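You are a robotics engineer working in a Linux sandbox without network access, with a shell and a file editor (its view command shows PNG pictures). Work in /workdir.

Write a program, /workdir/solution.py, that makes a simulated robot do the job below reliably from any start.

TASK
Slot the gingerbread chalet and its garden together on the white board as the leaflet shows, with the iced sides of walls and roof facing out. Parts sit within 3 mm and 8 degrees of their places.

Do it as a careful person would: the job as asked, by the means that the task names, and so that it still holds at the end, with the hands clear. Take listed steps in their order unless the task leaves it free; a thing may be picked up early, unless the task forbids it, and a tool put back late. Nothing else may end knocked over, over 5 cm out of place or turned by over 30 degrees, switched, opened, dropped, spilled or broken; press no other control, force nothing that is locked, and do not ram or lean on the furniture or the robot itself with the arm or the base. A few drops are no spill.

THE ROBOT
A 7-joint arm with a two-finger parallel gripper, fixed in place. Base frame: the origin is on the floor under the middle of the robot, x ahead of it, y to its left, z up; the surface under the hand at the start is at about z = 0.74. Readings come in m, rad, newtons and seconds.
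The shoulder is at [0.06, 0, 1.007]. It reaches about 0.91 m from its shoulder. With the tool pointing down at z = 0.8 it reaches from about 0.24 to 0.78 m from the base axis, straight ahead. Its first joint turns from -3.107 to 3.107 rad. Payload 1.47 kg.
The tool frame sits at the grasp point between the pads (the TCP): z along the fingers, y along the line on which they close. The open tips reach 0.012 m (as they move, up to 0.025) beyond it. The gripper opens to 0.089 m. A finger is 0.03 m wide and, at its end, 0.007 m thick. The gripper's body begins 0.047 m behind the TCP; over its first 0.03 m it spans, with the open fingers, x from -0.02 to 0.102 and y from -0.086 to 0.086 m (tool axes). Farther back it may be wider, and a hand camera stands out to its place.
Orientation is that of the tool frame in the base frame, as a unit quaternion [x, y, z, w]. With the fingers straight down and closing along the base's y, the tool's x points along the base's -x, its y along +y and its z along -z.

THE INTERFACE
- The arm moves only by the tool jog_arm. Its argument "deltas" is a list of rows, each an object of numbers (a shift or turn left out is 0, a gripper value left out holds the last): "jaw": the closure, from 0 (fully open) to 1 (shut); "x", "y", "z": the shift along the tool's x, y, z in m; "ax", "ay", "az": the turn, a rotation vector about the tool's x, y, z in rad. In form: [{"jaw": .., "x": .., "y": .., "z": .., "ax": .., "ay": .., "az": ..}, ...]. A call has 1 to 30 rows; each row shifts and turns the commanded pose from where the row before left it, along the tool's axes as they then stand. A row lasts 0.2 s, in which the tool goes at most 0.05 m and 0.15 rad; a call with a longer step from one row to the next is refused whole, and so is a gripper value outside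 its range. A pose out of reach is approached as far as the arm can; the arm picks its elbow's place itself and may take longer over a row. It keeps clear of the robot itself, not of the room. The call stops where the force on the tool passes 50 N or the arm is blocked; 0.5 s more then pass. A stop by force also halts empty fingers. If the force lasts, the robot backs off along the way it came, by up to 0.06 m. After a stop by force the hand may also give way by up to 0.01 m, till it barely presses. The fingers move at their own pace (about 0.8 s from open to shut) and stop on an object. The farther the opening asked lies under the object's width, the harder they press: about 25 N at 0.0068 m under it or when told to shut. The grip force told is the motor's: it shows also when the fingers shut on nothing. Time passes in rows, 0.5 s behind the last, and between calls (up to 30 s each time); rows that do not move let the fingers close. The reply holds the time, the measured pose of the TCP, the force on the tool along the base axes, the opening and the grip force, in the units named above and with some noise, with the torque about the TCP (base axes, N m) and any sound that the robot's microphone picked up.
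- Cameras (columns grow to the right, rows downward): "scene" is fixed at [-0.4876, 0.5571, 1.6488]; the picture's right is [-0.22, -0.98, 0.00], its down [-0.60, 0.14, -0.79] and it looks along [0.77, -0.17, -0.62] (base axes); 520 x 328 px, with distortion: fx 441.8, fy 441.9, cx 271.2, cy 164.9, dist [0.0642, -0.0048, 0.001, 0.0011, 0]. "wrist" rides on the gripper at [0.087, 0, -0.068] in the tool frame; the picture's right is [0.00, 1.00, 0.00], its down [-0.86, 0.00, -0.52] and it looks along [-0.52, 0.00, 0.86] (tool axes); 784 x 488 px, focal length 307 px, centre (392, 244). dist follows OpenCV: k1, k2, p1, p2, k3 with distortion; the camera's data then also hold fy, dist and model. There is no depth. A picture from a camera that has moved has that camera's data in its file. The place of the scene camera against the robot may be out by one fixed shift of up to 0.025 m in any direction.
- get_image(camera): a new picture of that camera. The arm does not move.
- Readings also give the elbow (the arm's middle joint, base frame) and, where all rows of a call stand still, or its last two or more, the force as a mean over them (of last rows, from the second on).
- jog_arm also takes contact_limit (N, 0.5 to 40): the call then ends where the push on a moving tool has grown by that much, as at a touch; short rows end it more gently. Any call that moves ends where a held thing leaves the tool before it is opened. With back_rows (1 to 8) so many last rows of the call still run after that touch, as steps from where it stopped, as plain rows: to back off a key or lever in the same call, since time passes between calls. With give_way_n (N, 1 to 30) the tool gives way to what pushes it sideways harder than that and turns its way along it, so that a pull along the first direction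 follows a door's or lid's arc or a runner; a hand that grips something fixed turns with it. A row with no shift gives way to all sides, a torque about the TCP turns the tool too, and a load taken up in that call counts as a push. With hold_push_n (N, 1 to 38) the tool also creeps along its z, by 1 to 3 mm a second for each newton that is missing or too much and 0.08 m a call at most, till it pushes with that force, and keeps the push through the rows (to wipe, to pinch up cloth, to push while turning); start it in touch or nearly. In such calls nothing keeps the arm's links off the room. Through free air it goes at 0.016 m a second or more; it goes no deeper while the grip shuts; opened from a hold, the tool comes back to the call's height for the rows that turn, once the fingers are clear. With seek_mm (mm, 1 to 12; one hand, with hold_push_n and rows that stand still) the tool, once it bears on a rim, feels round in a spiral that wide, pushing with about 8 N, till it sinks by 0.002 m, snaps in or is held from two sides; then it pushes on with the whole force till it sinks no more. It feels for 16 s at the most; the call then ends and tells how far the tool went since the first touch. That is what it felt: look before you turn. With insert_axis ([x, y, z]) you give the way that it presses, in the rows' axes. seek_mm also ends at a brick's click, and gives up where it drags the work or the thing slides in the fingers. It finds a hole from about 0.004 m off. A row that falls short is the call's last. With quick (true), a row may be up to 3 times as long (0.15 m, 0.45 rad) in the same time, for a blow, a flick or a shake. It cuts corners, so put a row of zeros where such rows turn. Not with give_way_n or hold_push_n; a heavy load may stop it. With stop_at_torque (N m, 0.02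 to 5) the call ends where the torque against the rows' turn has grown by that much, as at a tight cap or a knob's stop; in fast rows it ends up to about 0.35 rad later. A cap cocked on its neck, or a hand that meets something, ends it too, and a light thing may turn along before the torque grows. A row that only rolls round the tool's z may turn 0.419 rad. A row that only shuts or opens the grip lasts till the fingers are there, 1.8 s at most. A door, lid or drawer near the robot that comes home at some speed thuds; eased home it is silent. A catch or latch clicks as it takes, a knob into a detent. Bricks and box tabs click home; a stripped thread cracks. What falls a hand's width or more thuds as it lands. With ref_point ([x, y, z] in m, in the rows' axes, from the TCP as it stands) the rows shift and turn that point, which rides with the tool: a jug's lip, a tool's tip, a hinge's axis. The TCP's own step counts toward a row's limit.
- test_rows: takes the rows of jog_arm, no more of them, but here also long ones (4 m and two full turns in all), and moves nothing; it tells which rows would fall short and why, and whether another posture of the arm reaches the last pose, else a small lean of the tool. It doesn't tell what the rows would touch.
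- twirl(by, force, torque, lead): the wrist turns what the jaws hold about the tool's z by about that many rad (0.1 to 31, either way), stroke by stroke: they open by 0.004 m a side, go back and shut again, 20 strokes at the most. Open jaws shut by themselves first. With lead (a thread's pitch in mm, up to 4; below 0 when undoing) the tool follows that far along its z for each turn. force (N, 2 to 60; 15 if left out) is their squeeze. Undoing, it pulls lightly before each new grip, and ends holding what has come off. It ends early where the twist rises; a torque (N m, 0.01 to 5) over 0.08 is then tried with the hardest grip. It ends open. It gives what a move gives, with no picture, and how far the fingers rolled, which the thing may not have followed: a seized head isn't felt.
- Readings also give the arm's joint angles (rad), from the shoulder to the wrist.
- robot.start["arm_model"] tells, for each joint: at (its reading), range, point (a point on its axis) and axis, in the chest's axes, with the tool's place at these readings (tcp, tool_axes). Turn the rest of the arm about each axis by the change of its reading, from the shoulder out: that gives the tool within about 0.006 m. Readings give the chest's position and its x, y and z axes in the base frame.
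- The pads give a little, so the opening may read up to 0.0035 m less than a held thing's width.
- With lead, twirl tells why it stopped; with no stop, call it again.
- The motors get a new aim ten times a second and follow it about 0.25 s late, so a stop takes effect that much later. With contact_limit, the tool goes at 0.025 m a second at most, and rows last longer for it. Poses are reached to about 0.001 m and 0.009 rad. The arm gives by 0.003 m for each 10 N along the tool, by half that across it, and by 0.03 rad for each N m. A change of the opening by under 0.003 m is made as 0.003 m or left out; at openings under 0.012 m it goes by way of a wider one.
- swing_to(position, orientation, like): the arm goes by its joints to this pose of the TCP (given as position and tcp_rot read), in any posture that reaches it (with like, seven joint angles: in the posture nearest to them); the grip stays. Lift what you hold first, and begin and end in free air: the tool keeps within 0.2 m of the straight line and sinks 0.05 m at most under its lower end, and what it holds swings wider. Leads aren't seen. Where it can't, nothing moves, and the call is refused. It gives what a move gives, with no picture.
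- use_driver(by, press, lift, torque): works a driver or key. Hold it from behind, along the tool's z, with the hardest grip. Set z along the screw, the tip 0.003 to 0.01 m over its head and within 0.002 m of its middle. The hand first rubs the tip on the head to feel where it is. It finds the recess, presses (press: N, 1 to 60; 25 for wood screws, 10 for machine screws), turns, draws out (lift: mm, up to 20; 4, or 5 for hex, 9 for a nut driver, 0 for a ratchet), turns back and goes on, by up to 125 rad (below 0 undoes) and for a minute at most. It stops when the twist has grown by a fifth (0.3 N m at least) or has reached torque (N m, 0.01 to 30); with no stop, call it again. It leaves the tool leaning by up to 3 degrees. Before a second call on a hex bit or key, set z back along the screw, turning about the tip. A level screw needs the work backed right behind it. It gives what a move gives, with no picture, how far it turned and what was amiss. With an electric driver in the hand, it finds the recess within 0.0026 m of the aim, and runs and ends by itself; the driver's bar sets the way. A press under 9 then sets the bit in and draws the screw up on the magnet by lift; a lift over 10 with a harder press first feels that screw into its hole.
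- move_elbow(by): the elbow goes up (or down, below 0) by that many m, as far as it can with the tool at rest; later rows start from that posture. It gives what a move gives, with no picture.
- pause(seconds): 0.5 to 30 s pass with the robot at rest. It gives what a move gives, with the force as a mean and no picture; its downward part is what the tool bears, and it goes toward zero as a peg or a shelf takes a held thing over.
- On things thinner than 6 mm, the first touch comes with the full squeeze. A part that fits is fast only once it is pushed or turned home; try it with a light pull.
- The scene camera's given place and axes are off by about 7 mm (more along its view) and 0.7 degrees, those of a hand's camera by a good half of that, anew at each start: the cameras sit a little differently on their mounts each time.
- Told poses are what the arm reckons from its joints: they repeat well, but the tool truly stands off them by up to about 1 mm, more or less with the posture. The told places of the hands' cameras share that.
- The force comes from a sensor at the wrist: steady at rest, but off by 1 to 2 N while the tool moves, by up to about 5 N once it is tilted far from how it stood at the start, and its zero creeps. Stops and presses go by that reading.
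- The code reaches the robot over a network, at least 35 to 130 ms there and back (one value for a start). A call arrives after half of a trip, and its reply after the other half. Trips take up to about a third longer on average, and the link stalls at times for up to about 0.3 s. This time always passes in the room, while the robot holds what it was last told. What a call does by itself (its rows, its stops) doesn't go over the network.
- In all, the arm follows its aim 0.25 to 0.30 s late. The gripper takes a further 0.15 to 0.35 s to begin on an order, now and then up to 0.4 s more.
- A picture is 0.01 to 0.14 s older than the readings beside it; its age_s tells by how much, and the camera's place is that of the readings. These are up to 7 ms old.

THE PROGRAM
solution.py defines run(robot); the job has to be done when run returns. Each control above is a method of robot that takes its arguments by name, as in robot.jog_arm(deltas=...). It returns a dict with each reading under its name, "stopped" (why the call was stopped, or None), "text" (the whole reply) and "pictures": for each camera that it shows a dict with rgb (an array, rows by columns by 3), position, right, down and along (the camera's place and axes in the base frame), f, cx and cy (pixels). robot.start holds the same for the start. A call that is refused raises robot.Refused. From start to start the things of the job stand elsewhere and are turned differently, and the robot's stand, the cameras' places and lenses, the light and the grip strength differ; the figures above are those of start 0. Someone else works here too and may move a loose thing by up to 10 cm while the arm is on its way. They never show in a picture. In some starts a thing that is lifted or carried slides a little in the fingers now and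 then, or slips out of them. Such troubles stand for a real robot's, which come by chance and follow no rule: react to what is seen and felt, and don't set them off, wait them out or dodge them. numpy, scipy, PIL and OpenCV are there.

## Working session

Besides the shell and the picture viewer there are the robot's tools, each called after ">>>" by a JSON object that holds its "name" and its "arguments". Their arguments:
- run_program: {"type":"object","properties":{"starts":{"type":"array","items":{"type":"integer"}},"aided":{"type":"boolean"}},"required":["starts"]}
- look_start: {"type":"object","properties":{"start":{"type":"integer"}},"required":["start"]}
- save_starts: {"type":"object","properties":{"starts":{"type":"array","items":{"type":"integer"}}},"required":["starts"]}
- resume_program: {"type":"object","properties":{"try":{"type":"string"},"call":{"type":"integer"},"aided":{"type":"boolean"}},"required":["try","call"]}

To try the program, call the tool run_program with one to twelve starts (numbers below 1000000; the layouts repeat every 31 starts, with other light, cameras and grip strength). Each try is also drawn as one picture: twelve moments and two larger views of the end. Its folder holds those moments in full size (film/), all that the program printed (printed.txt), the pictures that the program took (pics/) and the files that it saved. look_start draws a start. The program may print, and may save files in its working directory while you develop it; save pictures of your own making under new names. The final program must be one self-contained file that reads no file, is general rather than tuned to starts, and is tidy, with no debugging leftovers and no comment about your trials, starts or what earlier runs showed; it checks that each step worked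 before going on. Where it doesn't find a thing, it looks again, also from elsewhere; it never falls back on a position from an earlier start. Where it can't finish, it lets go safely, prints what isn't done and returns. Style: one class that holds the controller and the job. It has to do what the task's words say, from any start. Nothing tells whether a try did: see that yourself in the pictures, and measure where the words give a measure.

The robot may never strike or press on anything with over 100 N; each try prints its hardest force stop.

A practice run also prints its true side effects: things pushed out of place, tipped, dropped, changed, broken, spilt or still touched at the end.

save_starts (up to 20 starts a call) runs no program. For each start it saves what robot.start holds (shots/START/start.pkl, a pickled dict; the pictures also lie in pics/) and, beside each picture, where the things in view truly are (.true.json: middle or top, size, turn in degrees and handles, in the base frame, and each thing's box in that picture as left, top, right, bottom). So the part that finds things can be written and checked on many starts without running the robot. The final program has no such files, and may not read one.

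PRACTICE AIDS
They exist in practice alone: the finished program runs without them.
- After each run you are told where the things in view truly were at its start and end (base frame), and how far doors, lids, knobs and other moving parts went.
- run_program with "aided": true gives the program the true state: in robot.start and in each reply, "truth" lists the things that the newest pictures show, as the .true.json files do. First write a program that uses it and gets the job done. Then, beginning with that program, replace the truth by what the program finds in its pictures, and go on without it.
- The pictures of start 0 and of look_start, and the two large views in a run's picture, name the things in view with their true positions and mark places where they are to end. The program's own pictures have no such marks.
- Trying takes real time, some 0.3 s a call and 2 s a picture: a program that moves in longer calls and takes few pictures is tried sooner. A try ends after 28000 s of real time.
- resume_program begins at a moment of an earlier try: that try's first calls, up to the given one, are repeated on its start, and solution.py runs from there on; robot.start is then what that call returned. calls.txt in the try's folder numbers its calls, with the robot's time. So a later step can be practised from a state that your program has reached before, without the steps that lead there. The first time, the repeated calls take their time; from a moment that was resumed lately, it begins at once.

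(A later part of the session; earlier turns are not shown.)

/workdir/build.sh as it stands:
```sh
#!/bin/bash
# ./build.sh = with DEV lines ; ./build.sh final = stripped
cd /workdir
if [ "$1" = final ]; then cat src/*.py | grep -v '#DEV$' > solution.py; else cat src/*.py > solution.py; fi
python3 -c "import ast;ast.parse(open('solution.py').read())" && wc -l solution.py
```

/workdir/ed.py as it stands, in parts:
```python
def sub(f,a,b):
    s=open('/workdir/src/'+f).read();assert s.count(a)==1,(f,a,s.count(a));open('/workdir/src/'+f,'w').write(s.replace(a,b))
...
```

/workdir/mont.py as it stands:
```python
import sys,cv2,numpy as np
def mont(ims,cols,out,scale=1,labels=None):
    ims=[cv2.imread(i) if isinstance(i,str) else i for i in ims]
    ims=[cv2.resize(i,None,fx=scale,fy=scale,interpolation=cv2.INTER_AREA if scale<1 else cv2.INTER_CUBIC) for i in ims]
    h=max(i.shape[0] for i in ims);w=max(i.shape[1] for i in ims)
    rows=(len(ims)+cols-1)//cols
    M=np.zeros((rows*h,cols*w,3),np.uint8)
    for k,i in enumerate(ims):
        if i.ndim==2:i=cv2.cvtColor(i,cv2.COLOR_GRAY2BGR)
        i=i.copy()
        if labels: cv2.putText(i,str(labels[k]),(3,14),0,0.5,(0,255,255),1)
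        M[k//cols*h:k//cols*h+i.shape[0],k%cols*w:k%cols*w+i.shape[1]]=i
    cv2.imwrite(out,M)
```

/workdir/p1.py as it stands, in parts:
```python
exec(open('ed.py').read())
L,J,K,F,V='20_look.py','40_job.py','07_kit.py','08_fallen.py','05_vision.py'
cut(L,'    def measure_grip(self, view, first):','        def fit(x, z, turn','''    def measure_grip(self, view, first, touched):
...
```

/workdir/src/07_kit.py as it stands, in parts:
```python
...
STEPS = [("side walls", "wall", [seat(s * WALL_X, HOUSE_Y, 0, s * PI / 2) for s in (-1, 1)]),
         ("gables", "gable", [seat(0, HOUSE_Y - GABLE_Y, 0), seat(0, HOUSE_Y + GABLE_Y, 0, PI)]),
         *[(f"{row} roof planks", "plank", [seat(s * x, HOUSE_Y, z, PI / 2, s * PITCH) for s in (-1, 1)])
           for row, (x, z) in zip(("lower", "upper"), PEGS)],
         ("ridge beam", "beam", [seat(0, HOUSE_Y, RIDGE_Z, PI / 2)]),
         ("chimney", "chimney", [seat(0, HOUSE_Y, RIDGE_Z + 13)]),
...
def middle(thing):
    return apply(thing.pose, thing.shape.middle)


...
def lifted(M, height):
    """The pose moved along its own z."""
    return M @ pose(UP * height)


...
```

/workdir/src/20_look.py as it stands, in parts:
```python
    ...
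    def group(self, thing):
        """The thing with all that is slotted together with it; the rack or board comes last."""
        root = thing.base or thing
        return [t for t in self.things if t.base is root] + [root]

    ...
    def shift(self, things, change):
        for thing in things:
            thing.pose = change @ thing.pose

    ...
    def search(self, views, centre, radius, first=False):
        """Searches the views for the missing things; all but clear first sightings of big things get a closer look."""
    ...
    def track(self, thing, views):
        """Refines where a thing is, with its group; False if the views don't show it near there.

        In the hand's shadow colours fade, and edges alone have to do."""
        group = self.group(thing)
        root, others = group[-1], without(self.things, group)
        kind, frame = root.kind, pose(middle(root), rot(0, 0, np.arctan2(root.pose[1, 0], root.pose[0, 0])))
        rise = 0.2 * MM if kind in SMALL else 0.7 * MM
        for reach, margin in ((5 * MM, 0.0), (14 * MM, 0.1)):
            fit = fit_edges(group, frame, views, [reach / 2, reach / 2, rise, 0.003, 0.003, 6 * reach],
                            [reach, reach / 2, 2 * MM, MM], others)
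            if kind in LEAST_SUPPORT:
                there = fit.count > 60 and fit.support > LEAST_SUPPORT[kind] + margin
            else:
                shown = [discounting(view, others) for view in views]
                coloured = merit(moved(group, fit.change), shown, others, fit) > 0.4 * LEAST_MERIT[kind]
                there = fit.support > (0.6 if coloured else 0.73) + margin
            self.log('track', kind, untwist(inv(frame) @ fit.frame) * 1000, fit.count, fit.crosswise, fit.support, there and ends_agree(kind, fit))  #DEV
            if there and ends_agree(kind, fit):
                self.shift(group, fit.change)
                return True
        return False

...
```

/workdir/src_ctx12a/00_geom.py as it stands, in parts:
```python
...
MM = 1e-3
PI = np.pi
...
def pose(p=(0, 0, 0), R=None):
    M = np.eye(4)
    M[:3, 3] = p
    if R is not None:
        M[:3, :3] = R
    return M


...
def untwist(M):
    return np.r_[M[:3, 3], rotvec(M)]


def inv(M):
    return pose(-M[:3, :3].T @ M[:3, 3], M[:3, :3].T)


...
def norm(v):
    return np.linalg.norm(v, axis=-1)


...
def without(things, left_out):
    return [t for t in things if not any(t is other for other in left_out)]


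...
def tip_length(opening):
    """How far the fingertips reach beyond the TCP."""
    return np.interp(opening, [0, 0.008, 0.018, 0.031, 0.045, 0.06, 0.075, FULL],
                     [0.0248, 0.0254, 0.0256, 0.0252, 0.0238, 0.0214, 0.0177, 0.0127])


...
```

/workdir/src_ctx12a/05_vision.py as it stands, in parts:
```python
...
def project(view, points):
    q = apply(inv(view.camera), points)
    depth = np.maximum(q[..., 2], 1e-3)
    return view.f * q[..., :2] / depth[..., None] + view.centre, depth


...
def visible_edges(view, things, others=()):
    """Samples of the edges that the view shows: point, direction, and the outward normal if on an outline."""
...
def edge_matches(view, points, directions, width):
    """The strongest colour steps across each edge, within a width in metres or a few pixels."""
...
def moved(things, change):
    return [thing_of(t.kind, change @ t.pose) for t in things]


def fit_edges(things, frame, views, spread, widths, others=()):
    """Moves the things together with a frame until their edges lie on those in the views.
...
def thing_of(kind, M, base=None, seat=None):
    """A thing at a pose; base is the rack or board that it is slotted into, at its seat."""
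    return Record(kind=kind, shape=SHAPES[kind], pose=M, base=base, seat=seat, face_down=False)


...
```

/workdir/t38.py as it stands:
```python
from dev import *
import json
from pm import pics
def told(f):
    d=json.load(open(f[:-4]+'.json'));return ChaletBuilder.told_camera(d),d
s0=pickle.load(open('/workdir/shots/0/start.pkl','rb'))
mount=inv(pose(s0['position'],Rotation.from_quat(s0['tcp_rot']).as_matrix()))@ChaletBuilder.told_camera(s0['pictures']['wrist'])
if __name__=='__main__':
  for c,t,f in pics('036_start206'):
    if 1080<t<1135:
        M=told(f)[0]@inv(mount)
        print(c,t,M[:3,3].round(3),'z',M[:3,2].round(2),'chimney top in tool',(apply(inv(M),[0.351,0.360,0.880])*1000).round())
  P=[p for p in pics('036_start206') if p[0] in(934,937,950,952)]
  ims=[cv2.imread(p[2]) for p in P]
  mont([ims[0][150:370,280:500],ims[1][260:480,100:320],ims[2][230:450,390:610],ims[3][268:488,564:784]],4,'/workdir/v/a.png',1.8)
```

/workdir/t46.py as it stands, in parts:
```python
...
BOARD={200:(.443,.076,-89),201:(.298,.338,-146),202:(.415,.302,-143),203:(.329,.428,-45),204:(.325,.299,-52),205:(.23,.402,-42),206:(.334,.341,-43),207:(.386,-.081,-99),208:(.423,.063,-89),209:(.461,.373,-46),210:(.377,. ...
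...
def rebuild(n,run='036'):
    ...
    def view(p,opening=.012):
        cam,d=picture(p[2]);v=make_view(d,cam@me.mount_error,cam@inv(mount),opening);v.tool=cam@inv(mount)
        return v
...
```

View /workdir/v/a.png

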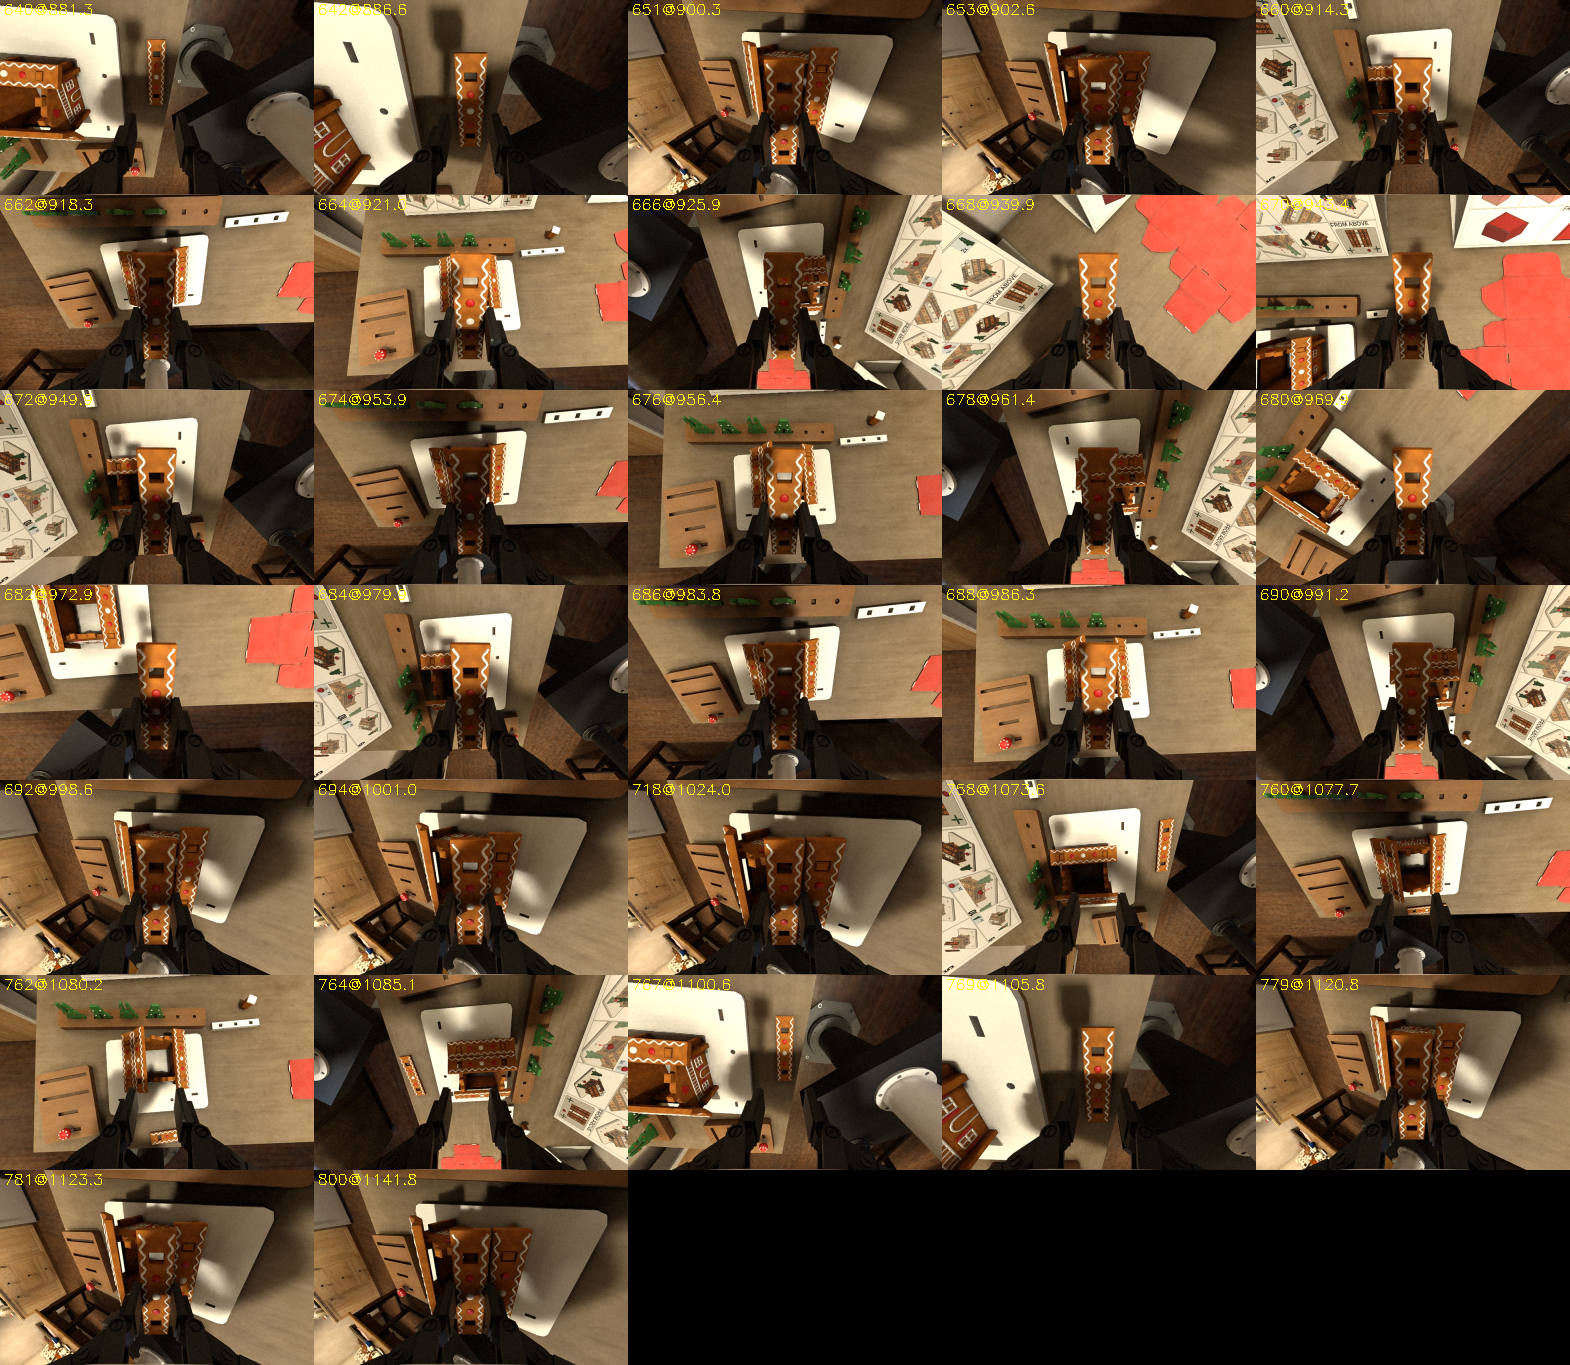

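```bash
cd /workdir && cat t62.py; cat t65.py | head -40; sed -n 1,200p src/05_vision.py
```

```text
from t46 import *
BOARD.update({316:(.282,.416,-47),312:(.433,.282,32),320:(.394,.306,-43)})
me=rebuild(316,'041')
R=rot(0,0,np.radians(-134+90));beam=thing_of('beam',pose(np.array([.456,.279,.7465])-R@SHAPES['beam'].middle,R))
ims=[]
for p in me.P:
    if p[1]>1730: break
    cam=told(p[2])[0];uv,dep=project(Record(camera=cam,f=307,centre=np.array([392,244])),middle(beam))
    if not(60<uv[0]<720 and 40<uv[1]<300 and dep<.45): continue
    v=me.view(p)
    res=[]
    for s in range(-48,49,4):
        M=beam.pose@pose([s*MM,0,0]);f=fit_edges([thing_of('beam',M)],M,[v],[2.5*MM,2.5*MM,.7*MM,.003,.003,.03],[5*MM,2.5*MM,2*MM,MM]);res.append((f.support+f.crosswise,round(untwist(inv(beam.pose)@f.frame)[0]*1000),round(f.support,2),round(f.crosswise,2)))
    print(p[0],p[1],'best',*max(res)[1:],'| at start pose',*res[12][1:])
from t46 import *
from collections import Counter
BOARD.update({316:(.282,.416,-47),312:(.433,.282,32),320:(.394,.306,-43)})
me=rebuild(316,'041');me.blocked=[];me.missing=[];me.held=None;me.surveyed=True
exec(open('/workdir/t16.py').read().split("if __name__=='__main__':\n    ims")[0])
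b=scene(6)
while sum(t.kind=='plank' and t.base is b.board for t in b.things)<3 or [t for t in b.things if t.kind=='toadstool'][0].base is None: b.advance(next(b.steps_left()).kind)
print(b.line)
p=[t for t in b.things if t.kind=='plank' and t.base is None][0];b.vacant.append(p.pose)
out=[]
for ks in ((623,625,627,629),(852,854,856,858),(933,935,937,939),(993,995,997,1003),(1036,1038,1040,1042)):
    V=[me.view(q,0.0) for q in me.P if q[0] in ks]
    s,th=detect_loose('plank',V,np.array([.38,.37,.74]),.1,without(b.things,[p]),[]);p.pose=th[0].pose;out.append(p.pose)
    print(ks[0],round(s,2),untwist(inv(b.board.pose)@p.pose)*1000)
    o=list(rough_grips(p));reach=[x for x in o if strain(x[1])<np.inf];why=Counter()
    for c,M,w in reach:
        hit=[t.kind if t is not p else 'self' for t in b.things if min(clearance(shifted(M,UP*h),w+2*ROOM,cloud([t])) for h in (0,.015,.04))<MM]
        why[tuple(sorted(set(hit)))]+=1
    sh=b.plan_drag(p)
    print('  ',len(o),'reach',len(reach),'free',b.comes_free(p,UP),'takes',len(list(b.takes(p,o))),dict(why),'drag',sh is not None and (sh@b.board.pose[:3,:3]*1000,(b.fingering(p,sh)[:3,2])@b.board.pose[:3,:3]))
pickle.dump((b.things,b.vacant,out),open('/workdir/c316.pkl','wb'))


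def make_view(picture, camera, hand=None, opening=FULL):
    """A picture with its camera's pose; what the fingers hide is marked as unseen."""
    rgb, f, centre = picture["rgb"], picture["f"], np.array([picture["cx"], picture["cy"]])
    if picture.get("dist") is not None:
        lens = np.array([[f, 0, centre[0]], [0, picture.get("fy", f), centre[1]], [0, 0, 1]])
        rgb = cv2.undistort(rgb, lens, np.array(picture["dist"], float))
    view = Record(rgb=rgb, camera=camera, f=f, centre=centre, looks=None,
                  smooth=cv2.GaussianBlur(rgb.astype(np.float32), (0, 0), 0.6))
    hidden = np.zeros(rgb.shape[:2], np.uint8)
    for box in hand_boxes(opening)[:8] if hand is not None else ():
        corners = project(view, apply(hand, list(itertools.product(*box.T))))[0]
        cv2.fillConvexPoly(hidden, cv2.convexHull(np.round(corners).astype(np.int32)), 1)
    hidden[[0, -1]] = hidden[:, [0, -1]] = 1
    view.seen = cv2.dilate(hidden, np.ones((5, 5), np.uint8)) == 0
    return view


def project(view, points):
    q = apply(inv(view.camera), points)
    depth = np.maximum(q[..., 2], 1e-3)
    return view.f * q[..., :2] / depth[..., None] + view.centre, depth


def pixels(image, uv, *channel):
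    """The nearest pixels; places off the picture give its rim."""
    column, row = (np.clip(uv[..., k] + 0.5, 0, image.shape[1 - k] - 1).astype(np.int32) for k in (0, 1))
    return image[(row, column, *channel)]


def unhidden(eye, points, things):
    """Which of the points have a free line to the eye."""
    free, rays = np.ones(len(points), bool), unit(points - eye)
    for thing in things:
        back = inv(thing.pose)
        near = free & (norm(np.cross(rays, apply(thing.pose, thing.shape.middle) - eye)) < thing.shape.radius + MM)
        for solid in thing.shape.solids if near.any() else ():
            free[near] &= ~blocked(solid, apply(back, eye), apply(back, points[near]))
    return free


def in_sight(view, points, things):
    """Which of the points the view shows, with these things in the way."""
    return pixels(view.seen, project(view, points)[0]) & unhidden(view.camera[:3, 3], points, things)


def visible_edges(view, things, others=()):
    """Samples of the edges that the view shows: point, direction, and the outward normal if on an outline."""
    eye = view.camera[:3, 3]
    e = np.vstack([t.shape.edges @ t.pose[:3, :3].T + np.outer([1, 0, 0, 0], t.pose[:3, 3]) for t in things])
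    sight = unit(eye - e[:, 0])
    front = (sight[:, None] * e[:, 2:]).sum(2) > 0
    outline, normal, corner = front[:, 0] != front[:, 1], np.cross(sight, e[:, 1]), e[:, 2] + e[:, 3]
    keep = (outline | (front.all(1) & ((e[:, 2] * e[:, 3]).sum(1) < 0.6))) & (norm(normal) > 0.25)
    keep[keep] = in_sight(view, (e[:, 0] + 0.1 * MM * corner)[keep], list(things) + list(others))
    outward = unit(normal) * (np.sign((normal * corner).sum(1)) * outline)[:, None]
    return e[keep, 0], e[keep, 1], outward[keep]


def edge_matches(view, points, directions, width):
    """The strongest colour steps across each edge, within a width in metres or a few pixels."""
    uv, depth = project(view, points)
    along = unit(project(view, points + 0.1 * MM * directions)[0] - uv)
    across = along[:, ::-1] * [-1, 1]
    reach = float(np.clip(width * view.f / np.median(depth), 2.0, 30.0))
    steps = np.arange(-np.ceil(reach) - 1, np.ceil(reach) + 1.1, 0.5)
    line = uv[:, None] + steps[:, None] * across[:, None]
    profile = sum(cv2.remap(view.smooth, (line + s * along[:, None]).astype(np.float32), None, cv2.INTER_CUBIC)
                  for s in (-1.0, 0.0, 1.0)) / 3
    change = profile[:, 2:] - profile[:, :-2]
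    grey = change.mean(2)
    slope = np.sqrt(grey ** 2 + 2 * ((change - grey[..., None]) ** 2).sum(2))
    a, b, c = slope[:, :-2], slope[:, 1:-1], slope[:, 2:]
    strength = b / (profile[:, 2:-2].mean(2) + 40) * (b > a) * (b >= c) * pixels(view.seen, line[:, 2:-2])
    offset = steps[2:-2] + 0.25 * (a - c) / np.minimum(a - 2 * b + c, -1e-6)
    best = np.argsort(-strength, 1)[:, :4]
    strength, offset = np.take_along_axis(strength, best, 1), np.take_along_axis(offset, best, 1)
    return Record(across=across, reach=reach, weight=np.clip((strength - 0.025) / 0.1, 0, 1),
                  found=(uv * across).sum(1)[:, None] + np.clip(offset, -99, 99))


def moved(things, change):
    return [thing_of(t.kind, change @ t.pose) for t in things]


def fit_edges(things, frame, views, spread, widths, others=()):
    """Moves the things together with a frame until their edges lie on those in the views.

    The spread says how far each of the frame's six coordinates is expected to be off.  Outlines may look
    a little swollen or shrunk, which must not be taken for nearness."""
    now, swell, stiffness = frame, 0.0, np.diag(np.r_[spread, 0.3 * MM] ** -2.0)
    information, hits = stiffness, []
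    for width in widths:
        sets = []
        for view in views:
            points, directions, outward = visible_edges(view, moved(things, now @ inv(frame)), others)
            if len(points) >= 8:
                sorts = np.c_[norm(outward) > 0, np.abs(directions @ now[:3, 1]) > 0.7]
                match = edge_matches(view, points + swell * outward, directions, width)
                sets.append((view, apply(inv(now), points), outward @ now[:3, :3], sorts, match))
        for narrowing in (0.6, 0.5, 0.4, 0.3, 0.25, 0.25):
            information, pull, hits = stiffness.copy(), -stiffness @ np.r_[untwist(inv(frame) @ now), swell], []
            for view, local, side, sorts, match in sets:
                uv, depth = project(view, apply(now, local + swell * side))
                miss = match.found - (uv * match.across).sum(1)[:, None]
                sigma = max(narrowing * match.reach, 0.55)
                weight = match.weight * np.exp(-0.5 * (miss / sigma) ** 2)
                hits.append(np.c_[weight.max(1) > 0.1, sorts])
                weight /= (weight.sum(1, keepdims=True) + 0.25) * sigma ** 2 * 4
                slope = np.c_[view.f * match.across, -((uv - view.centre) * match.across).sum(1)] / depth[:, None]
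                slope = slope @ view.camera[:3, :3].T @ now[:3, :3]
                slope = np.c_[slope, np.cross(local, slope), (slope * side).sum(1)]
                information += slope.T @ (slope * weight.sum(1)[:, None])
                pull += slope.T @ (weight * miss).sum(1)
            step = np.linalg.solve(information, pull)
            now, swell = now @ twist(step[:6]), swell + step[6]
    hit, outline, crosswise = np.vstack(hits + [np.zeros((0, 3), bool)]).T
    return Record(frame=now, change=now @ inv(frame), covariance=np.linalg.inv(information)[:6, :6],
                  swell=swell,  #DEV
                  count=int(outline.sum()), support=hit[outline].sum() / (outline.sum() + 3),
                  crosswise=hit[crosswise].sum() / (crosswise.sum() + 1))


def hand_eye(sightings, board):
    """The camera's error on its mount and the board's pose, from (told camera, fit of the board) pairs."""
    wobble = np.diag(np.square([0.5 * MM] * 3 + [0.002] * 3))
    weights = [np.linalg.cholesky(np.linalg.inv(fit.covariance + wobble)).T for _, fit in sightings]

    def misfit(x):
        rows = [w @ untwist(inv(told @ twist(x[:6]) @ fit.seen) @ board @ twist(x[6:]))
                for w, (told, fit) in zip(weights, sightings)]
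        return np.r_[np.concatenate(rows), x[:3] / 0.01, x[3:6] / 0.02, x[9:11] / 0.001]

    x = least_squares(misfit, np.zeros(12), loss="soft_l1", f_scale=2.0, x_scale=MM).x
    return twist(x[:6]), board @ twist(x[6:]), np.abs(misfit(x)[:-8]).reshape(-1, 6).max(1)


def chroma(rgb):
    tone = np.log(rgb + 5.0)
    return tone[..., :2] - tone[..., 1:]


def white_of(view):
    """The tint of the brightest things in a view that holds the board."""
    blue = view.smooth[..., 2]
    return np.median(chroma(view.smooth[blue >= np.percentile(blue, 92)]), 0)


def read_colours(view, white):
    """Notes how much each pixel looks like each of the materials."""
    def ramp(x, low, high):
        return np.clip((x - low) / (high - low), 0, 1)

    rgb = cv2.GaussianBlur(view.smooth, (0, 0), 0.7)
    a, b = np.moveaxis(chroma(rgb) - white, 2, 0)
    view.looks = np.dstack([ramp(a + b, 0.8, 1.1) * ramp(b, 0.22, 0.42),
                            ramp(a + b, 0.3, 0.14) * ramp(rgb.mean(2), 45, 80),
                            ramp(b - a, 0.45, 0.85),
                            ramp(a - b, 0.35, 0.65) * ramp(rgb[..., 0], 35, 65),
                            ramp(a + b, 0.42, 0.55) * ramp(a + b, 1.05, 0.85)]).astype(np.float32)
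    view.looks[~view.seen] = -1
    return view


def discounting(view, things):
    """The view with no say on a colour wherever one of the things accounts for that colour."""
    looks = view.looks.copy()
    for thing in things:
        uv, depth = project(view, apply(thing.pose, thing.shape.edges[:, 0]))
        if depth.min() > 0.02:
            covered = cv2.fillConvexPoly(np.zeros(looks.shape[:2], np.uint8), cv2.convexHull(uv.astype(np.int32)), 1)
            covered = cv2.dilate(covered, np.ones((4, 4), np.uint8)) > 0
            for colour in set(thing.shape.face_colours):
                looks[covered, colour] = -1
    return Record(**dict(vars(view), looks=looks))


def spread_out(rows, count):
    """So many of the rows, taken evenly from all of them."""
    return rows[(np.arange(min(count, len(rows))) * 0.6180339887 % 1 * len(rows)).astype(int)]


def probes(things, count, margin):
    """Points that should show a material's colour, and points just off the edges that should not."""
    inner, outer = [], []
    for t in things:
        R, f, e = t.pose[:3, :3].T, t.shape.faces, t.shape.edges[t.shape.outer]
        inner.append(np.c_[apply(t.pose, f[:, 0]), f[:, 1] @ R, f[:, 1] @ R, t.shape.face_colours])
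        halo = e[:, 0] + margin * unit(e[:, 2] + e[:, 3])
        outer.append(np.c_[apply(t.pose, halo), e[:, 2] @ R, e[:, 3] @ R, t.shape.edge_colours[t.shape.outer]])
    inner, outer = np.vstack(inner), np.vstack(outer)
    return spread_out(inner[inner[:, 5] > -0.5], count), spread_out(outer, count)


def colour_score(samples, frames, views, hiding=None):
    """How well the colours in the views agree with the probes, for each of many frames."""
    totals = np.zeros((2, 2, len(frames)))
    for view in views:
        relative = (inv(view.camera) @ frames).astype(np.float32)
```

```bash
cd /workdir && cat > t66.py <<'EOF'
from t46 import *
from mont import mont
BOARD.update({320:(.394,.306,-43)})
me=rebuild(320,'041');me.blocked=[];me.missing=[];me.held=None;me.surveyed=True
print(me.board.pose[:3,3])
for name,kind,seats in STEPS[:3]:
    for s in seats: me.things.append(thing_of(kind,me.board.pose@s,me.board,s))
ims=[]
base=list(me.things)
for k in (651,653,692,694,718,779,781,800,1097,1099,1139):
    p=[q for q in me.P if q[0]==k][0];v=me.view(p,.03)
    seats=sorted(STEPS[3][2],key=lambda s:(me.board.pose@s)[:3,2]@v.tool[:3,2])
    fr=me.board.pose@seats[0];h=(inv(fr)@v.tool)[2,3]-tip_length(.03)-.0015
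    held=thing_of('plank',lifted(fr,h))
    me.things=base+[thing_of('plank',me.board.pose@seats[1],me.board,seats[1]),held]
    g=me.group(me.board);frame=pose(middle(me.board))
    fit=fit_edges(g,frame,[v],[.0025,.0025,.0007,.003,.003,.03],[.005,.0025,.002,.001],[held])
    per=[]
    im=np.clip(v.rgb[...,::-1]*1.5,0,255).astype(np.uint8);im=cv2.resize(im,None,fx=2,fy=2,interpolation=cv2.INTER_CUBIC)
    G=moved(g,fit.change)
    for t in G:
        f=fit_edges([t],t.pose,[v],[1e-5]*6,[MM],without(G,[t])+[held]);per.append(f'{t.kind} {f.count} {f.support:.2f}')
        pts,d,o=visible_edges(v,[t],without(G,[t])+[held])
        if len(pts)<8: continue
        m=edge_matches(v,pts,d,MM);uv=project(v,pts)[0];miss=m.found-(uv*m.across).sum(1)[:,None];hit=(m.weight*np.exp(-.5*(miss/max(.25*m.reach,.55))**2)).max(1)>.1
        for u,hh,oo in zip(uv,hit,norm(o)>0):
            if oo: cv2.circle(im,(int(u[0]*2+1),int(u[1]*2+1)),2,(0,255,0) if hh else (255,0,255),-1)
    print(k,round(h*1000),np.round(untwist(inv(frame)@fit.frame)*1000,1),fit.count,round(fit.support,2),per)
    if k==653: cv2.imwrite('v/a.png',im)
EOF
cat dev.py | head -20; ./build.sh; python3 t66.py
```

```text
import pickle,sys,glob,time
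exec(compile(''.join(open(_f).read() for _f in sorted(glob.glob('/workdir/src/*.py'))),'/workdir/solution.py','exec'))
from mont import mont
np.set_printoptions(precision=2,suppress=True,linewidth=170)
def overlay(view,things,s=2,gain=1.3,mask=True,crop=None,others=()):
    im=view.rgb[...,::-1].astype(float)*gain
    if mask: im[~view.seen]+=[40,0,0]
    im=cv2.resize(np.clip(im,0,255).astype(np.uint8),None,fx=s,fy=s,interpolation=cv2.INTER_CUBIC)
    if things:
        p,d,o=visible_edges(view,things,others);u=project(view,p)[0]
        for a,oo in zip(u,norm(o)>0): cv2.circle(im,tuple(np.round(((a+.5)*s-.5)*16).astype(int)),12,(255,255,0) if oo else (255,0,255),-1,cv2.LINE_AA,4)
    if crop is not None:
        c=project(view,apply(things[0].pose,things[0].shape.middle))[0]*s
        im=cv2.getRectSubPix(im,crop,tuple(map(float,np.round(c))))
    return im
KIND={'gingerbread board':'board','gingerbread side wall':'wall','gingerbread gable':'gable','gingerbread roof plank':'plank','sugar ridge beam':'beam','red-dotted fir half':'red_fir','white-dotted fir half':'white_fir','gingerbread chimney':'chimney','marzipan toadstool':'toadstool'}
def T(kind,M): return Record(kind=kind,shape=SHAPES[kind],pose=M)
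def true_things(truth):
    out=[]
    for t in truth:
2242 solution.py
[0.39 0.31 0.76]
651 53 [ 0.4 -0.2  0.5  2.3  6.2 -1.9] 714 0.75 ['wall 28 0.58', 'wall 0 0.00', 'gable 48 0.47', 'gable 66 0.57', 'plank 118 0.84', 'plank 96 0.68', 'plank 136 0.53', 'board 224 0.94']
653 28 [-0.   0.4  4.   2.4  2.7 -0.2] 613 0.56 ['wall 46 0.65', 'wall 0 0.00', 'gable 19 0.41', 'gable 66 0.36', 'plank 114 0.36', 'plank 78 0.67', 'plank 139 0.55', 'board 147 0.83']
692 53 [ 0.4 -0.   0.5 -1.5  1.  -2.2] 650 0.71 ['wall 31 0.74', 'wall 0 0.00', 'gable 37 0.45', 'gable 64 0.43', 'plank 121 0.85', 'plank 92 0.38', 'plank 140 0.52', 'board 166 0.98']
694 28 [ 0.4  0.   1.2 -3.  -4.4 -1.6] 608 0.59 ['wall 45 0.69', 'wall 0 0.00', 'gable 17 0.45', 'gable 65 0.41', 'plank 114 0.64', 'plank 79 0.63', 'plank 136 0.24', 'board 149 0.93']
718 5 [0.4 0.  2.6 3.7 8.5 0.1] 619 0.53 ['wall 47 0.76', 'wall 9 0.08', 'gable 28 0.45', 'gable 78 0.65', 'plank 105 0.58', 'plank 80 0.69', 'plank 128 0.17', 'board 140 0.76']
779 53 [ 0.9 -0.2  1.6  1.6  2.8 -2.2] 653 0.75 ['wall 31 0.47', 'wall 0 0.00', 'gable 41 0.45', 'gable 64 0.58', 'plank 121 0.81', 'plank 93 0.70', 'plank 138 0.54', 'board 165 0.98']
781 27 [ 0.3  0.   1.5  0.5 -5.4  0.2] 616 0.57 ['wall 46 0.80', 'wall 6 0.11', 'gable 17 0.45', 'gable 65 0.59', 'plank 114 0.71', 'plank 78 0.59', 'plank 135 0.22', 'board 152 0.87']
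800 6 [ 0.4  0.3  1.8  2.3  1.4 -0.4] 609 0.53 ['wall 45 0.73', 'wall 9 0.33', 'gable 28 0.45', 'gable 78 0.62', 'plank 105 0.64', 'plank 79 0.61', 'plank 125 0.11', 'board 141 0.75']
1097 51 [ 0.9 -0.2  0.2  0.4  4.5 -2.8] 647 0.73 ['wall 29 0.66', 'wall 0 0.00', 'gable 38 0.46', 'gable 66 0.62', 'plank 120 0.85', 'plank 94 0.78', 'plank 133 0.58', 'board 165 0.98']
1099 27 [ 0.4 -0.  -0.3  0.9  3.6 -2. ] 611 0.71 ['wall 42 0.67', 'wall 0 0.00', 'gable 16 0.42', 'gable 64 0.69', 'plank 119 0.84', 'plank 80 0.73', 'plank 131 0.56', 'board 152 0.69']
1139 5 [ 0.7 -0.2  0.4  2.5  0.3 -2.1] 625 0.78 ['wall 45 0.69', 'wall 8 0.73', 'gable 28 0.61', 'gable 79 0.84', 'plank 108 0.84', 'plank 84 0.89', 'plank 126 0.84', 'board 141 0.69']
```

View /workdir/v/a.png

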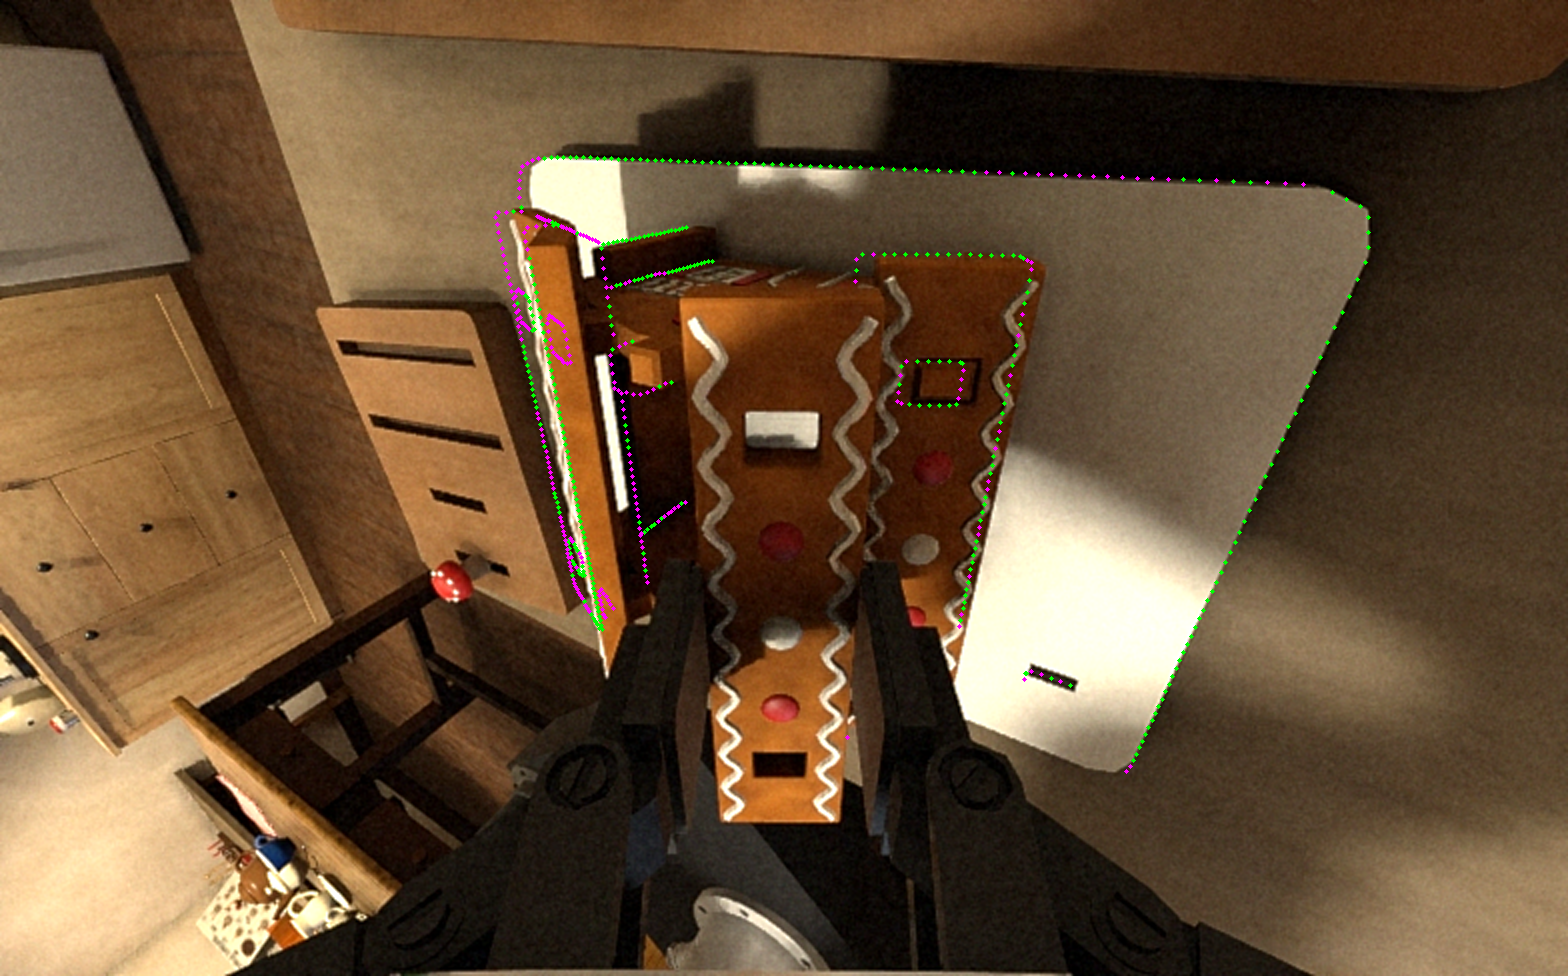

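```bash
cd /workdir && cat > t67.py <<'EOF'
from t46 import *
BOARD.update({320:(.394,.306,-43)})
me=rebuild(320,'041');me.blocked=[];me.missing=[];me.held=None;me.surveyed=True
for name,kind,seats in STEPS[:3]:
    for s in seats: me.things.append(thing_of(kind,me.board.pose@s,me.board,s))
base=list(me.things)
for k in (651,653,692,694,718,779,781,800,882,884,910,912,968,970,989,1015,1017,1036,1097,1099,1139):
    p=[q for q in me.P if q[0]==k][0];v=me.view(p,.03)
    seats=sorted(STEPS[3][2],key=lambda s:(me.board.pose@s)[:3,2]@v.tool[:3,2])
    fr=me.board.pose@seats[0];h=(inv(fr)@v.tool)[2,3]-tip_length(.03)-.0015
    held=thing_of('plank',lifted(fr,h))
    me.things=base+[thing_of('plank',me.board.pose@seats[1],me.board,seats[1]),held]
    g=me.group(me.board);frame=me.board.pose
    S=lambda f:f'{np.round(untwist(inv(frame)@f.frame)*1000,1)} {f.count} {f.support:.2f}'
    sp=lambda r:[r/2,r/2,.0007,.003,.003,6*r]
    a=fit_edges(g,frame,[v],sp(.005),[.005,.0025,.002,.001],[held])
    b=fit_edges(g,frame,[v],sp(.002),[.002,.001,.002,.001],[held])
    c=fit_edges(g[-1:],frame,[v],sp(.005),[.005,.0025,.002,.001],g[:-1]+[held])
    d=fit_edges(g[:-1],frame,[v],[MM,MM,.0003,.01,.02,.01],[.002,.001,.001],g[-1:]+[held])
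    print(k,'|',round(a.support,2),'| narrow',S(b),'| board',S(c),'| house',S(d))
EOF
python3 t67.py
```

```text
651 | 0.76 | narrow [ 0.5  0.1  0.4 -2.3  5.7 -1.9] 713 0.75 | board [ 0.7  0.4  0.8 -0.7  1.6 -1. ] 166 0.98 | house [ 0.5 -0.1  0.4  0.5  3.7 -8.4] 523 0.70
653 | 0.55 | narrow [ 0.7  0.3  0.7 -2.1  6.  -3.1] 614 0.67 | board [ 1.   0.4  0.7 -0.2  2.4 -1.6] 153 0.97 | house [ 0.1  0.1  0.3 -3.1  3.7 -7.6] 476 0.55
692 | 0.71 | narrow [ 0.3  0.3  0.5 -2.   0.2 -2.2] 651 0.71 | board [ 0.7  0.3  0.5 -0.6  1.4 -1.2] 166 0.98 | house [  0.7   0.    0.2  -3.5 -27.5  -2.5] 494 0.68
694 | 0.65 | narrow [ 0.6  0.2  0.8 -2.8  5.2 -4.2] 611 0.61 | board [ 0.9  0.3  0.8 -0.2  2.5 -2.4] 152 0.96 | house [-0.  -0.   0.2 -0.4  1.9 -9.5] 481 0.53
718 | 0.53 | narrow [ 0.7  0.2  1.1 -4.1 12.1 -2.4] 644 0.56 | board [0.8 0.2 0.3 0.9 1.  0.4] 140 0.85 | house [ -0.4  -0.5   0.8 -10.9  18.  -10.7] 514 0.63
779 | 0.74 | narrow [ 0.7  0.2  0.6 -2.7  4.9 -2.1] 651 0.75 | board [ 0.9  0.3  0.7 -0.6  1.8 -1.2] 165 0.98 | house [ -0.2  -0.3  -0.2   1.5   7.7 -10.8] 509 0.73
781 | 0.56 | narrow [ 0.8  0.2  1.6 -0.9  7.7 -2.4] 617 0.70 | board [ 1.   0.2  0.9  0.   2.5 -1.3] 153 0.96 | house [ 0.2 -0.1  0.7  0.1  2.9 -8.5] 506 0.65
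800 | 0.53 | narrow [ 0.4  0.4  0.3 -2.8  5.  -1.8] 627 0.61 | board [0.6 0.4 0.2 1.1 1.5 0.1] 142 0.86 | house [ -1.   -0.3   0.3  -5.   16.8 -11.4] 512 0.60
882 | 0.7 | narrow [ 0.2  0.3  0.4 -1.5  0.8 -0.7] 650 0.71 | board [ 0.6  0.4  0.6 -0.5  1.7 -1.1] 166 0.98 | house [  1.4   0.1   0.9   3.5 -22.7  -9.1] 521 0.71
884 | 0.57 | narrow [ 0.4  0.3  2.6 -2.9  3.7 -2.7] 619 0.59 | board [ 0.6  0.1  0.7 -0.2  2.  -1.3] 153 0.97 | house [ -1.3  -0.8   0.7  -1.9  -7.6 -12.7] 513 0.56
910 | 0.73 | narrow [ 0.5  0.6  1.5  3.5 -3.5 -1.4] 655 0.74 | board [ 0.7  0.4  0.8 -0.5  1.6 -1.3] 165 0.98 | house [  0.5   0.1   0.5   4.7 -23.3 -10.1] 525 0.67
912 | 0.59 | narrow [ 0.6  0.2  2.5 -5.3  1.7 -2.7] 608 0.58 | board [ 1.   0.2  0.9 -0.3  2.4 -1.7] 150 0.96 | house [ -1.1  -0.7   0.5  -2.2  -8.1 -10.8] 502 0.59
968 | 0.72 | narrow [ 0.4  0.1  0.5 -0.5  2.6 -2. ] 655 0.74 | board [ 0.7  0.2  0.6 -0.5  1.7 -1.3] 166 0.98 | house [  1.6  -0.1   0.9   4.4 -26.   -9. ] 523 0.73
970 | 0.6 | narrow [ 0.6  0.4  2.6 -0.3  4.5 -2.1] 615 0.60 | board [ 1.   0.4  1.1 -0.3  2.6 -2. ] 153 0.96 | house [ -0.9  -0.4   0.5  -1.2 -10.1 -10.5] 507 0.58
989 | 0.53 | narrow [ 0.4  0.1 -0.1 -0.2  0.6 -0.9] 605 0.55 | board [0.6 0.1 0.5 1.4 1.4 0.6] 140 0.86 | house [ -0.7  -0.6   0.3  -4.    9.  -11.7] 472 0.63
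1015 | 0.7 | narrow [ 0.6  0.6  1.3  0.2 -2.6 -1.3] 653 0.69 | board [ 0.8  0.5  0.8 -0.6  1.6 -1. ] 165 0.98 | house [  1.4   0.2   0.8   6.4 -19.9  -7.8] 527 0.72
1017 | 0.6 | narrow [ 0.7  0.3  2.1 -6.8  3.7 -2.5] 615 0.59 | board [ 1.1  0.3  0.7  0.   2.4 -1.4] 152 0.96 | house [ -0.6  -0.5   0.5  -2.7  -4.6 -10.8] 516 0.63
1036 | 0.55 | narrow [ 0.3  0.1  0.7 -2.5  3.1 -1. ] 623 0.57 | board [ 0.5  0.2  0.1  0.9  1.  -0.8] 142 0.77 | house [ -0.1  -0.2   0.7   0.2   6.8 -10. ] 522 0.62
1097 | 0.72 | narrow [ 0.8  0.5  0.2 -3.1  3.8 -2.7] 647 0.72 | board [ 1.   0.6  0.7 -0.4  2.  -1.4] 166 0.98 | house [-0.6  0.  -0.3 -0.7 14.5 -9.5] 501 0.73
1099 | 0.7 | narrow [ 0.4  0.3 -0.3 -2.   3.4 -1.7] 610 0.70 | board [ 0.9  0.4  0.8 -0.   2.8 -2. ] 152 0.97 | house [-1.1 -0.1 -0.7  0.  18.3 -9.9] 462 0.71
1139 | 0.78 | narrow [ 0.6  0.3  0.4  1.6  2.  -2. ] 626 0.79 | board [ 1.   0.3  0.7  0.3  2.4 -1.1] 141 0.92 | house [-0.3  0.2  0.3  3.1  9.7 -6.9] 525 0.85
```

```bash
cd /workdir && cat runs/039_start*/log.txt runs/037_start*/log.txt runs/038_start*/log.txt 2>/dev/null | grep "track board" | python3 -c "
import sys,re,numpy as np
R=[]
for l in sys.stdin:
    v=[float(x) for x in re.search(r'\[(.*)\]',l).group(1).split()];t=l.split(']')[1].split()
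    R.append(v+[float(t[0]),float(t[-2])])
R=np.array(R);print(len(R),np.percentile(R[:,-1],[0.5,1,2,5,10,25,50,75]))
for lo,hi in((0,.58),(.58,.66),(.66,.72),(.72,.8),(.8,1.1)):
    m=(R[:,-1]>=lo)&(R[:,-1]<hi);print(lo,hi,m.sum(),m.any() and np.round(np.sqrt((R[m,:6]**2).mean(0)),2))
"
```

```text
910 [0.66545 0.69    0.71    0.75    0.78    0.8225  0.88    0.92   ]
0 0.58 0 False
0.58 0.66 3 [0.36 0.15 0.75 5.42 3.83 3.72]
0.66 0.72 18 [0.48 0.32 0.39 3.37 3.26 2.19]
0.72 0.8 114 [0.41 0.4  0.61 2.89 3.6  2.68]
0.8 1.1 775 [0.38 0.38 0.41 2.97 2.81 1.89]
```

```bash
cd /workdir && cat > /tmp/e.py <<'EOF'
exec(open('/workdir/ed.py').read())
sub('20_look.py', '''        In the hand's shadow colours fade, and edges alone have to do."""
        group = self.group(thing)
        root, others = group[-1], without(self.things, group)
''', '''        In the hand's shadow colours fade, and edges alone have to do.  The house has play in its slots,
        so where it does not fit as one with the board, the board alone decides."""
        group = self.group(thing)
        root = group[-1]
''')
sub('20_look.py', '''        for reach, margin in ((5 * MM, 0.0), (14 * MM, 0.1)):
            fit = fit_edges(group, frame,''', '''        attempts = [(group, 5 * MM, 0.08), ([root], 5 * MM, 0.15)] if root is self.board else []
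        for fitted, reach, margin in attempts + [(group, 5 * MM, 0.0), (group, 14 * MM, 0.1)]:
            others = without(self.things, fitted)
            fit = fit_edges(fitted, frame,''')
EOF
python3 /tmp/e.py; ./build.sh; cat >> t67.py <<'EOF'
    keep=[t.pose for t in me.things];ok=me.track(me.board,[v]);print('     track',ok,np.round(untwist(inv(frame)@me.board.pose)*1000,1))
    for t,M in zip(me.things,keep): t.pose=M
EOF
python3 t67.py | grep track; cat t8.py
```

```text
2245 solution.py
     track True [ 0.5  0.1  0.4 -2.3  6.  -2. ]
     track True [ 1.   0.4  0.7 -0.2  2.4 -1.6]
     track True [ 0.4  0.3  0.5 -1.8 -0.1 -2.2]
     track True [ 0.9  0.3  0.8 -0.2  2.5 -2.4]
     track True [0.8 0.2 0.3 0.9 1.  0.4]
     track True [ 0.8  0.4  1.5 -0.8  3.7 -2.2]
     track True [ 1.   0.2  0.9 -0.   2.5 -1.3]
     track True [0.6 0.4 0.2 1.1 1.5 0.1]
     track True [ 0.2  0.3  0.4 -1.2  0.2 -0.6]
     track True [ 0.6  0.1  0.7 -0.2  2.  -1.3]
     track True [ 0.5  0.6  1.5  3.6 -3.3 -1.4]
     track True [ 1.   0.2  0.9 -0.3  2.4 -1.7]
     track True [ 0.3  0.1  0.6 -0.8  1.3 -1.6]
     track True [ 1.   0.4  1.1 -0.3  2.6 -2. ]
     track True [0.7 0.1 0.5 1.3 1.5 0.6]
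     track True [ 0.6  0.6  1.3  0.4 -2.4 -1.3]
     track True [ 1.1  0.3  0.7  0.   2.4 -1.4]
     track True [ 0.5  0.2  0.1  0.8  1.  -0.8]
     track True [ 0.9  0.5  0.2 -2.9  3.5 -2.9]
     track True [ 0.4  0.3 -0.3 -1.7  3.3 -1.8]
     track True [ 0.6  0.3  0.4  1.6  1.8 -2.1]
# offline planner test on the true layouts
exec(open('/workdir/dev.py').read())
import json
def flatten(p,M):
    R=M[:3,:3]
    if p.kind not in FIRS or R[2,2]>.9: return M
    for _ in range(5): R=rot(np.sign(R[2,1])*np.cross(R[:,1],UP))@R
    return shifted(resting(p.kind,R).pose,np.r_[apply(M,p.shape.middle)[:2],apply(M,p.shape.points)[:,2].min()])
class Dry(ChaletBuilder):
    def log(self,*a): pass
    def checkpoint(self): pass
    def sweep(self): pass
    def note_take(self,t):
        M=t.part.pose@inv(t.grip)
        if t.part.kind in LONG and not self.fallen(t.part): self.vacant.append(t.part.pose)
        return (f'/p{np.degrees(np.arccos(-M[2,2])):.0f}' if M[2,2]>-.999 else '')+('/slant' if t.axis[2]<.95 else '')
    def carry(self,p):
        part=p.take.part
        self.line+=('PARK:' if p.base is not self.board else '')+f'{part.kind[:2]} {p.cost:.1f}'+self.note_take(p.take)+' ' if p.cost>3.6 or p.base is not self.board or part.kind in SMALL else self.note_take(p.take)+'.'
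        part.base,part.seat=p.base,p.seat@p.turn;part.pose=p.base.pose@part.seat
    def drag(self,part):
        shift=self.plan_drag(part)
        if shift is None: return False
        M=self.fingering(part,shift)
        self.line+=f'DRAG:{part.kind[:2]} {norm(shift)*1000:.0f}/l{np.degrees(np.arccos(-M[2,2])):.0f} ';part.pose=shifted(part.pose,shift);return True
    def turn_over(self,part):
        p=self.plan_turnover(part) if part.face_down else None
        if p: self.line+=f'TURN {p[0].cost:.1f}+{p[0].crowding:.1f} z{p[1][2,3]:.2f} ';part.pose=p[1];part.face_down=False
        return p is not None
    def pick(self,t): self.lasttake=t;self.moving=t.part;self.line+=f'STOP:{t.part.kind[:2]} {t.cost:.1f}+{t.crowding:.1f}/w{t.width*1000:.0f}'+self.note_take(t)+' '
    def set_down(self,M):
        self.line+=f"laid{np.degrees(np.arccos(min(1,M[2,2]))):.0f} hand{np.degrees(np.arccos(-(M@inv(self.lasttake.grip))[2,2])):.0f} ";self.moving.pose=flatten(self.moving,M);self.moving.base=None
    def relocate(self,p): pass
    def recover(self,t): raise RuntimeError(t)
def dry(th,name):
    b=Dry.__new__(Dry);b.things=th;b.board=th[0];b.table=.74;b.held=None;b.missing=[];b.blocked=[];b.vacant=[];b.robot=Record(Refused=KeyError);b.line=f'{name}: ';return b
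def scene(k):
    t=json.load(open(glob.glob(f'/workdir/shots/{k}/pics/*scene.true.json')[0]))['things']
    th=[]
    for x in with_racks(true_things(t)):
        y=thing_of(x.kind,x.pose);y.tilt=getattr(x,'tilt',0)
        if y.tilt>45:
            lay=layouts([y])[1][0];y.pose=pose(np.r_[x.centre[:2],.74],rot(0,0,np.radians({3:-37,4:-33,7:127,22:12,25:-47,8:152,9:-42}[k%31])))@lay.pose
        th.append(y)
    for y in th:
        if y.kind in ICED or y.kind.endswith('_fir'):
            y.base=th[-2] if y.kind in ICED else th[-1];y.seat=inv(y.base.pose)@y.pose
    return dry(th,k)
def play(b):
    t0=time.time()
    try:
        r=b.assemble();b.line+='' if r else 'FAIL'
    except RuntimeError as e: b.line+='FAIL '+str(e)
    print(b.line,f'[{time.time()-t0:.0f}s]',flush=True)
if __name__=='__main__':
  for k in map(int,sys.argv[1:]): play(scene(k))
```

```bash
cd /workdir && cat > t68.py <<'EOF'
exec(open('t67.py').read().split('for k in')[0])
rng=np.random.default_rng(1);bad=0;n=0
for k in (651,653,718,800,1139):
    p=[q for q in me.P if q[0]==k][0];v=me.view(p,.03)
    seats=sorted(STEPS[3][2],key=lambda s:(me.board.pose@s)[:3,2]@v.tool[:3,2])
    fr=me.board.pose@seats[0];h=(inv(fr)@v.tool)[2,3]-tip_length(.03)-.0015
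    me.things=base+[thing_of('plank',me.board.pose@seats[1],me.board,seats[1]),thing_of('plank',lifted(fr,h))]
    keep=[t.pose for t in me.things];frame=me.board.pose
    for j in range(40):
        a=rng.integers(4)*PI/2+rng.normal()*.1 if j%2 else rng.uniform(0,2*PI);d=rng.uniform(.01,.1)
        me.shift(me.group(me.board),frame@pose([d*np.cos(a),d*np.sin(a),0])@inv(frame))
        L=[];me.log=lambda *a:L.append((a[3],round(a[4],2),round(a[5],2)))
        ok=me.track(me.board,[v]);e=norm((inv(frame)@me.board.pose)[:3,3]);n+=1
        if ok and e>.004: bad+=1;print(k,round(np.degrees(a)),round(d*1000),round(e*1000),L)
        for t,M in zip(me.things,keep): t.pose=M
print(bad,n)
EOF
python3 t68.py
```

```text
0 200
```

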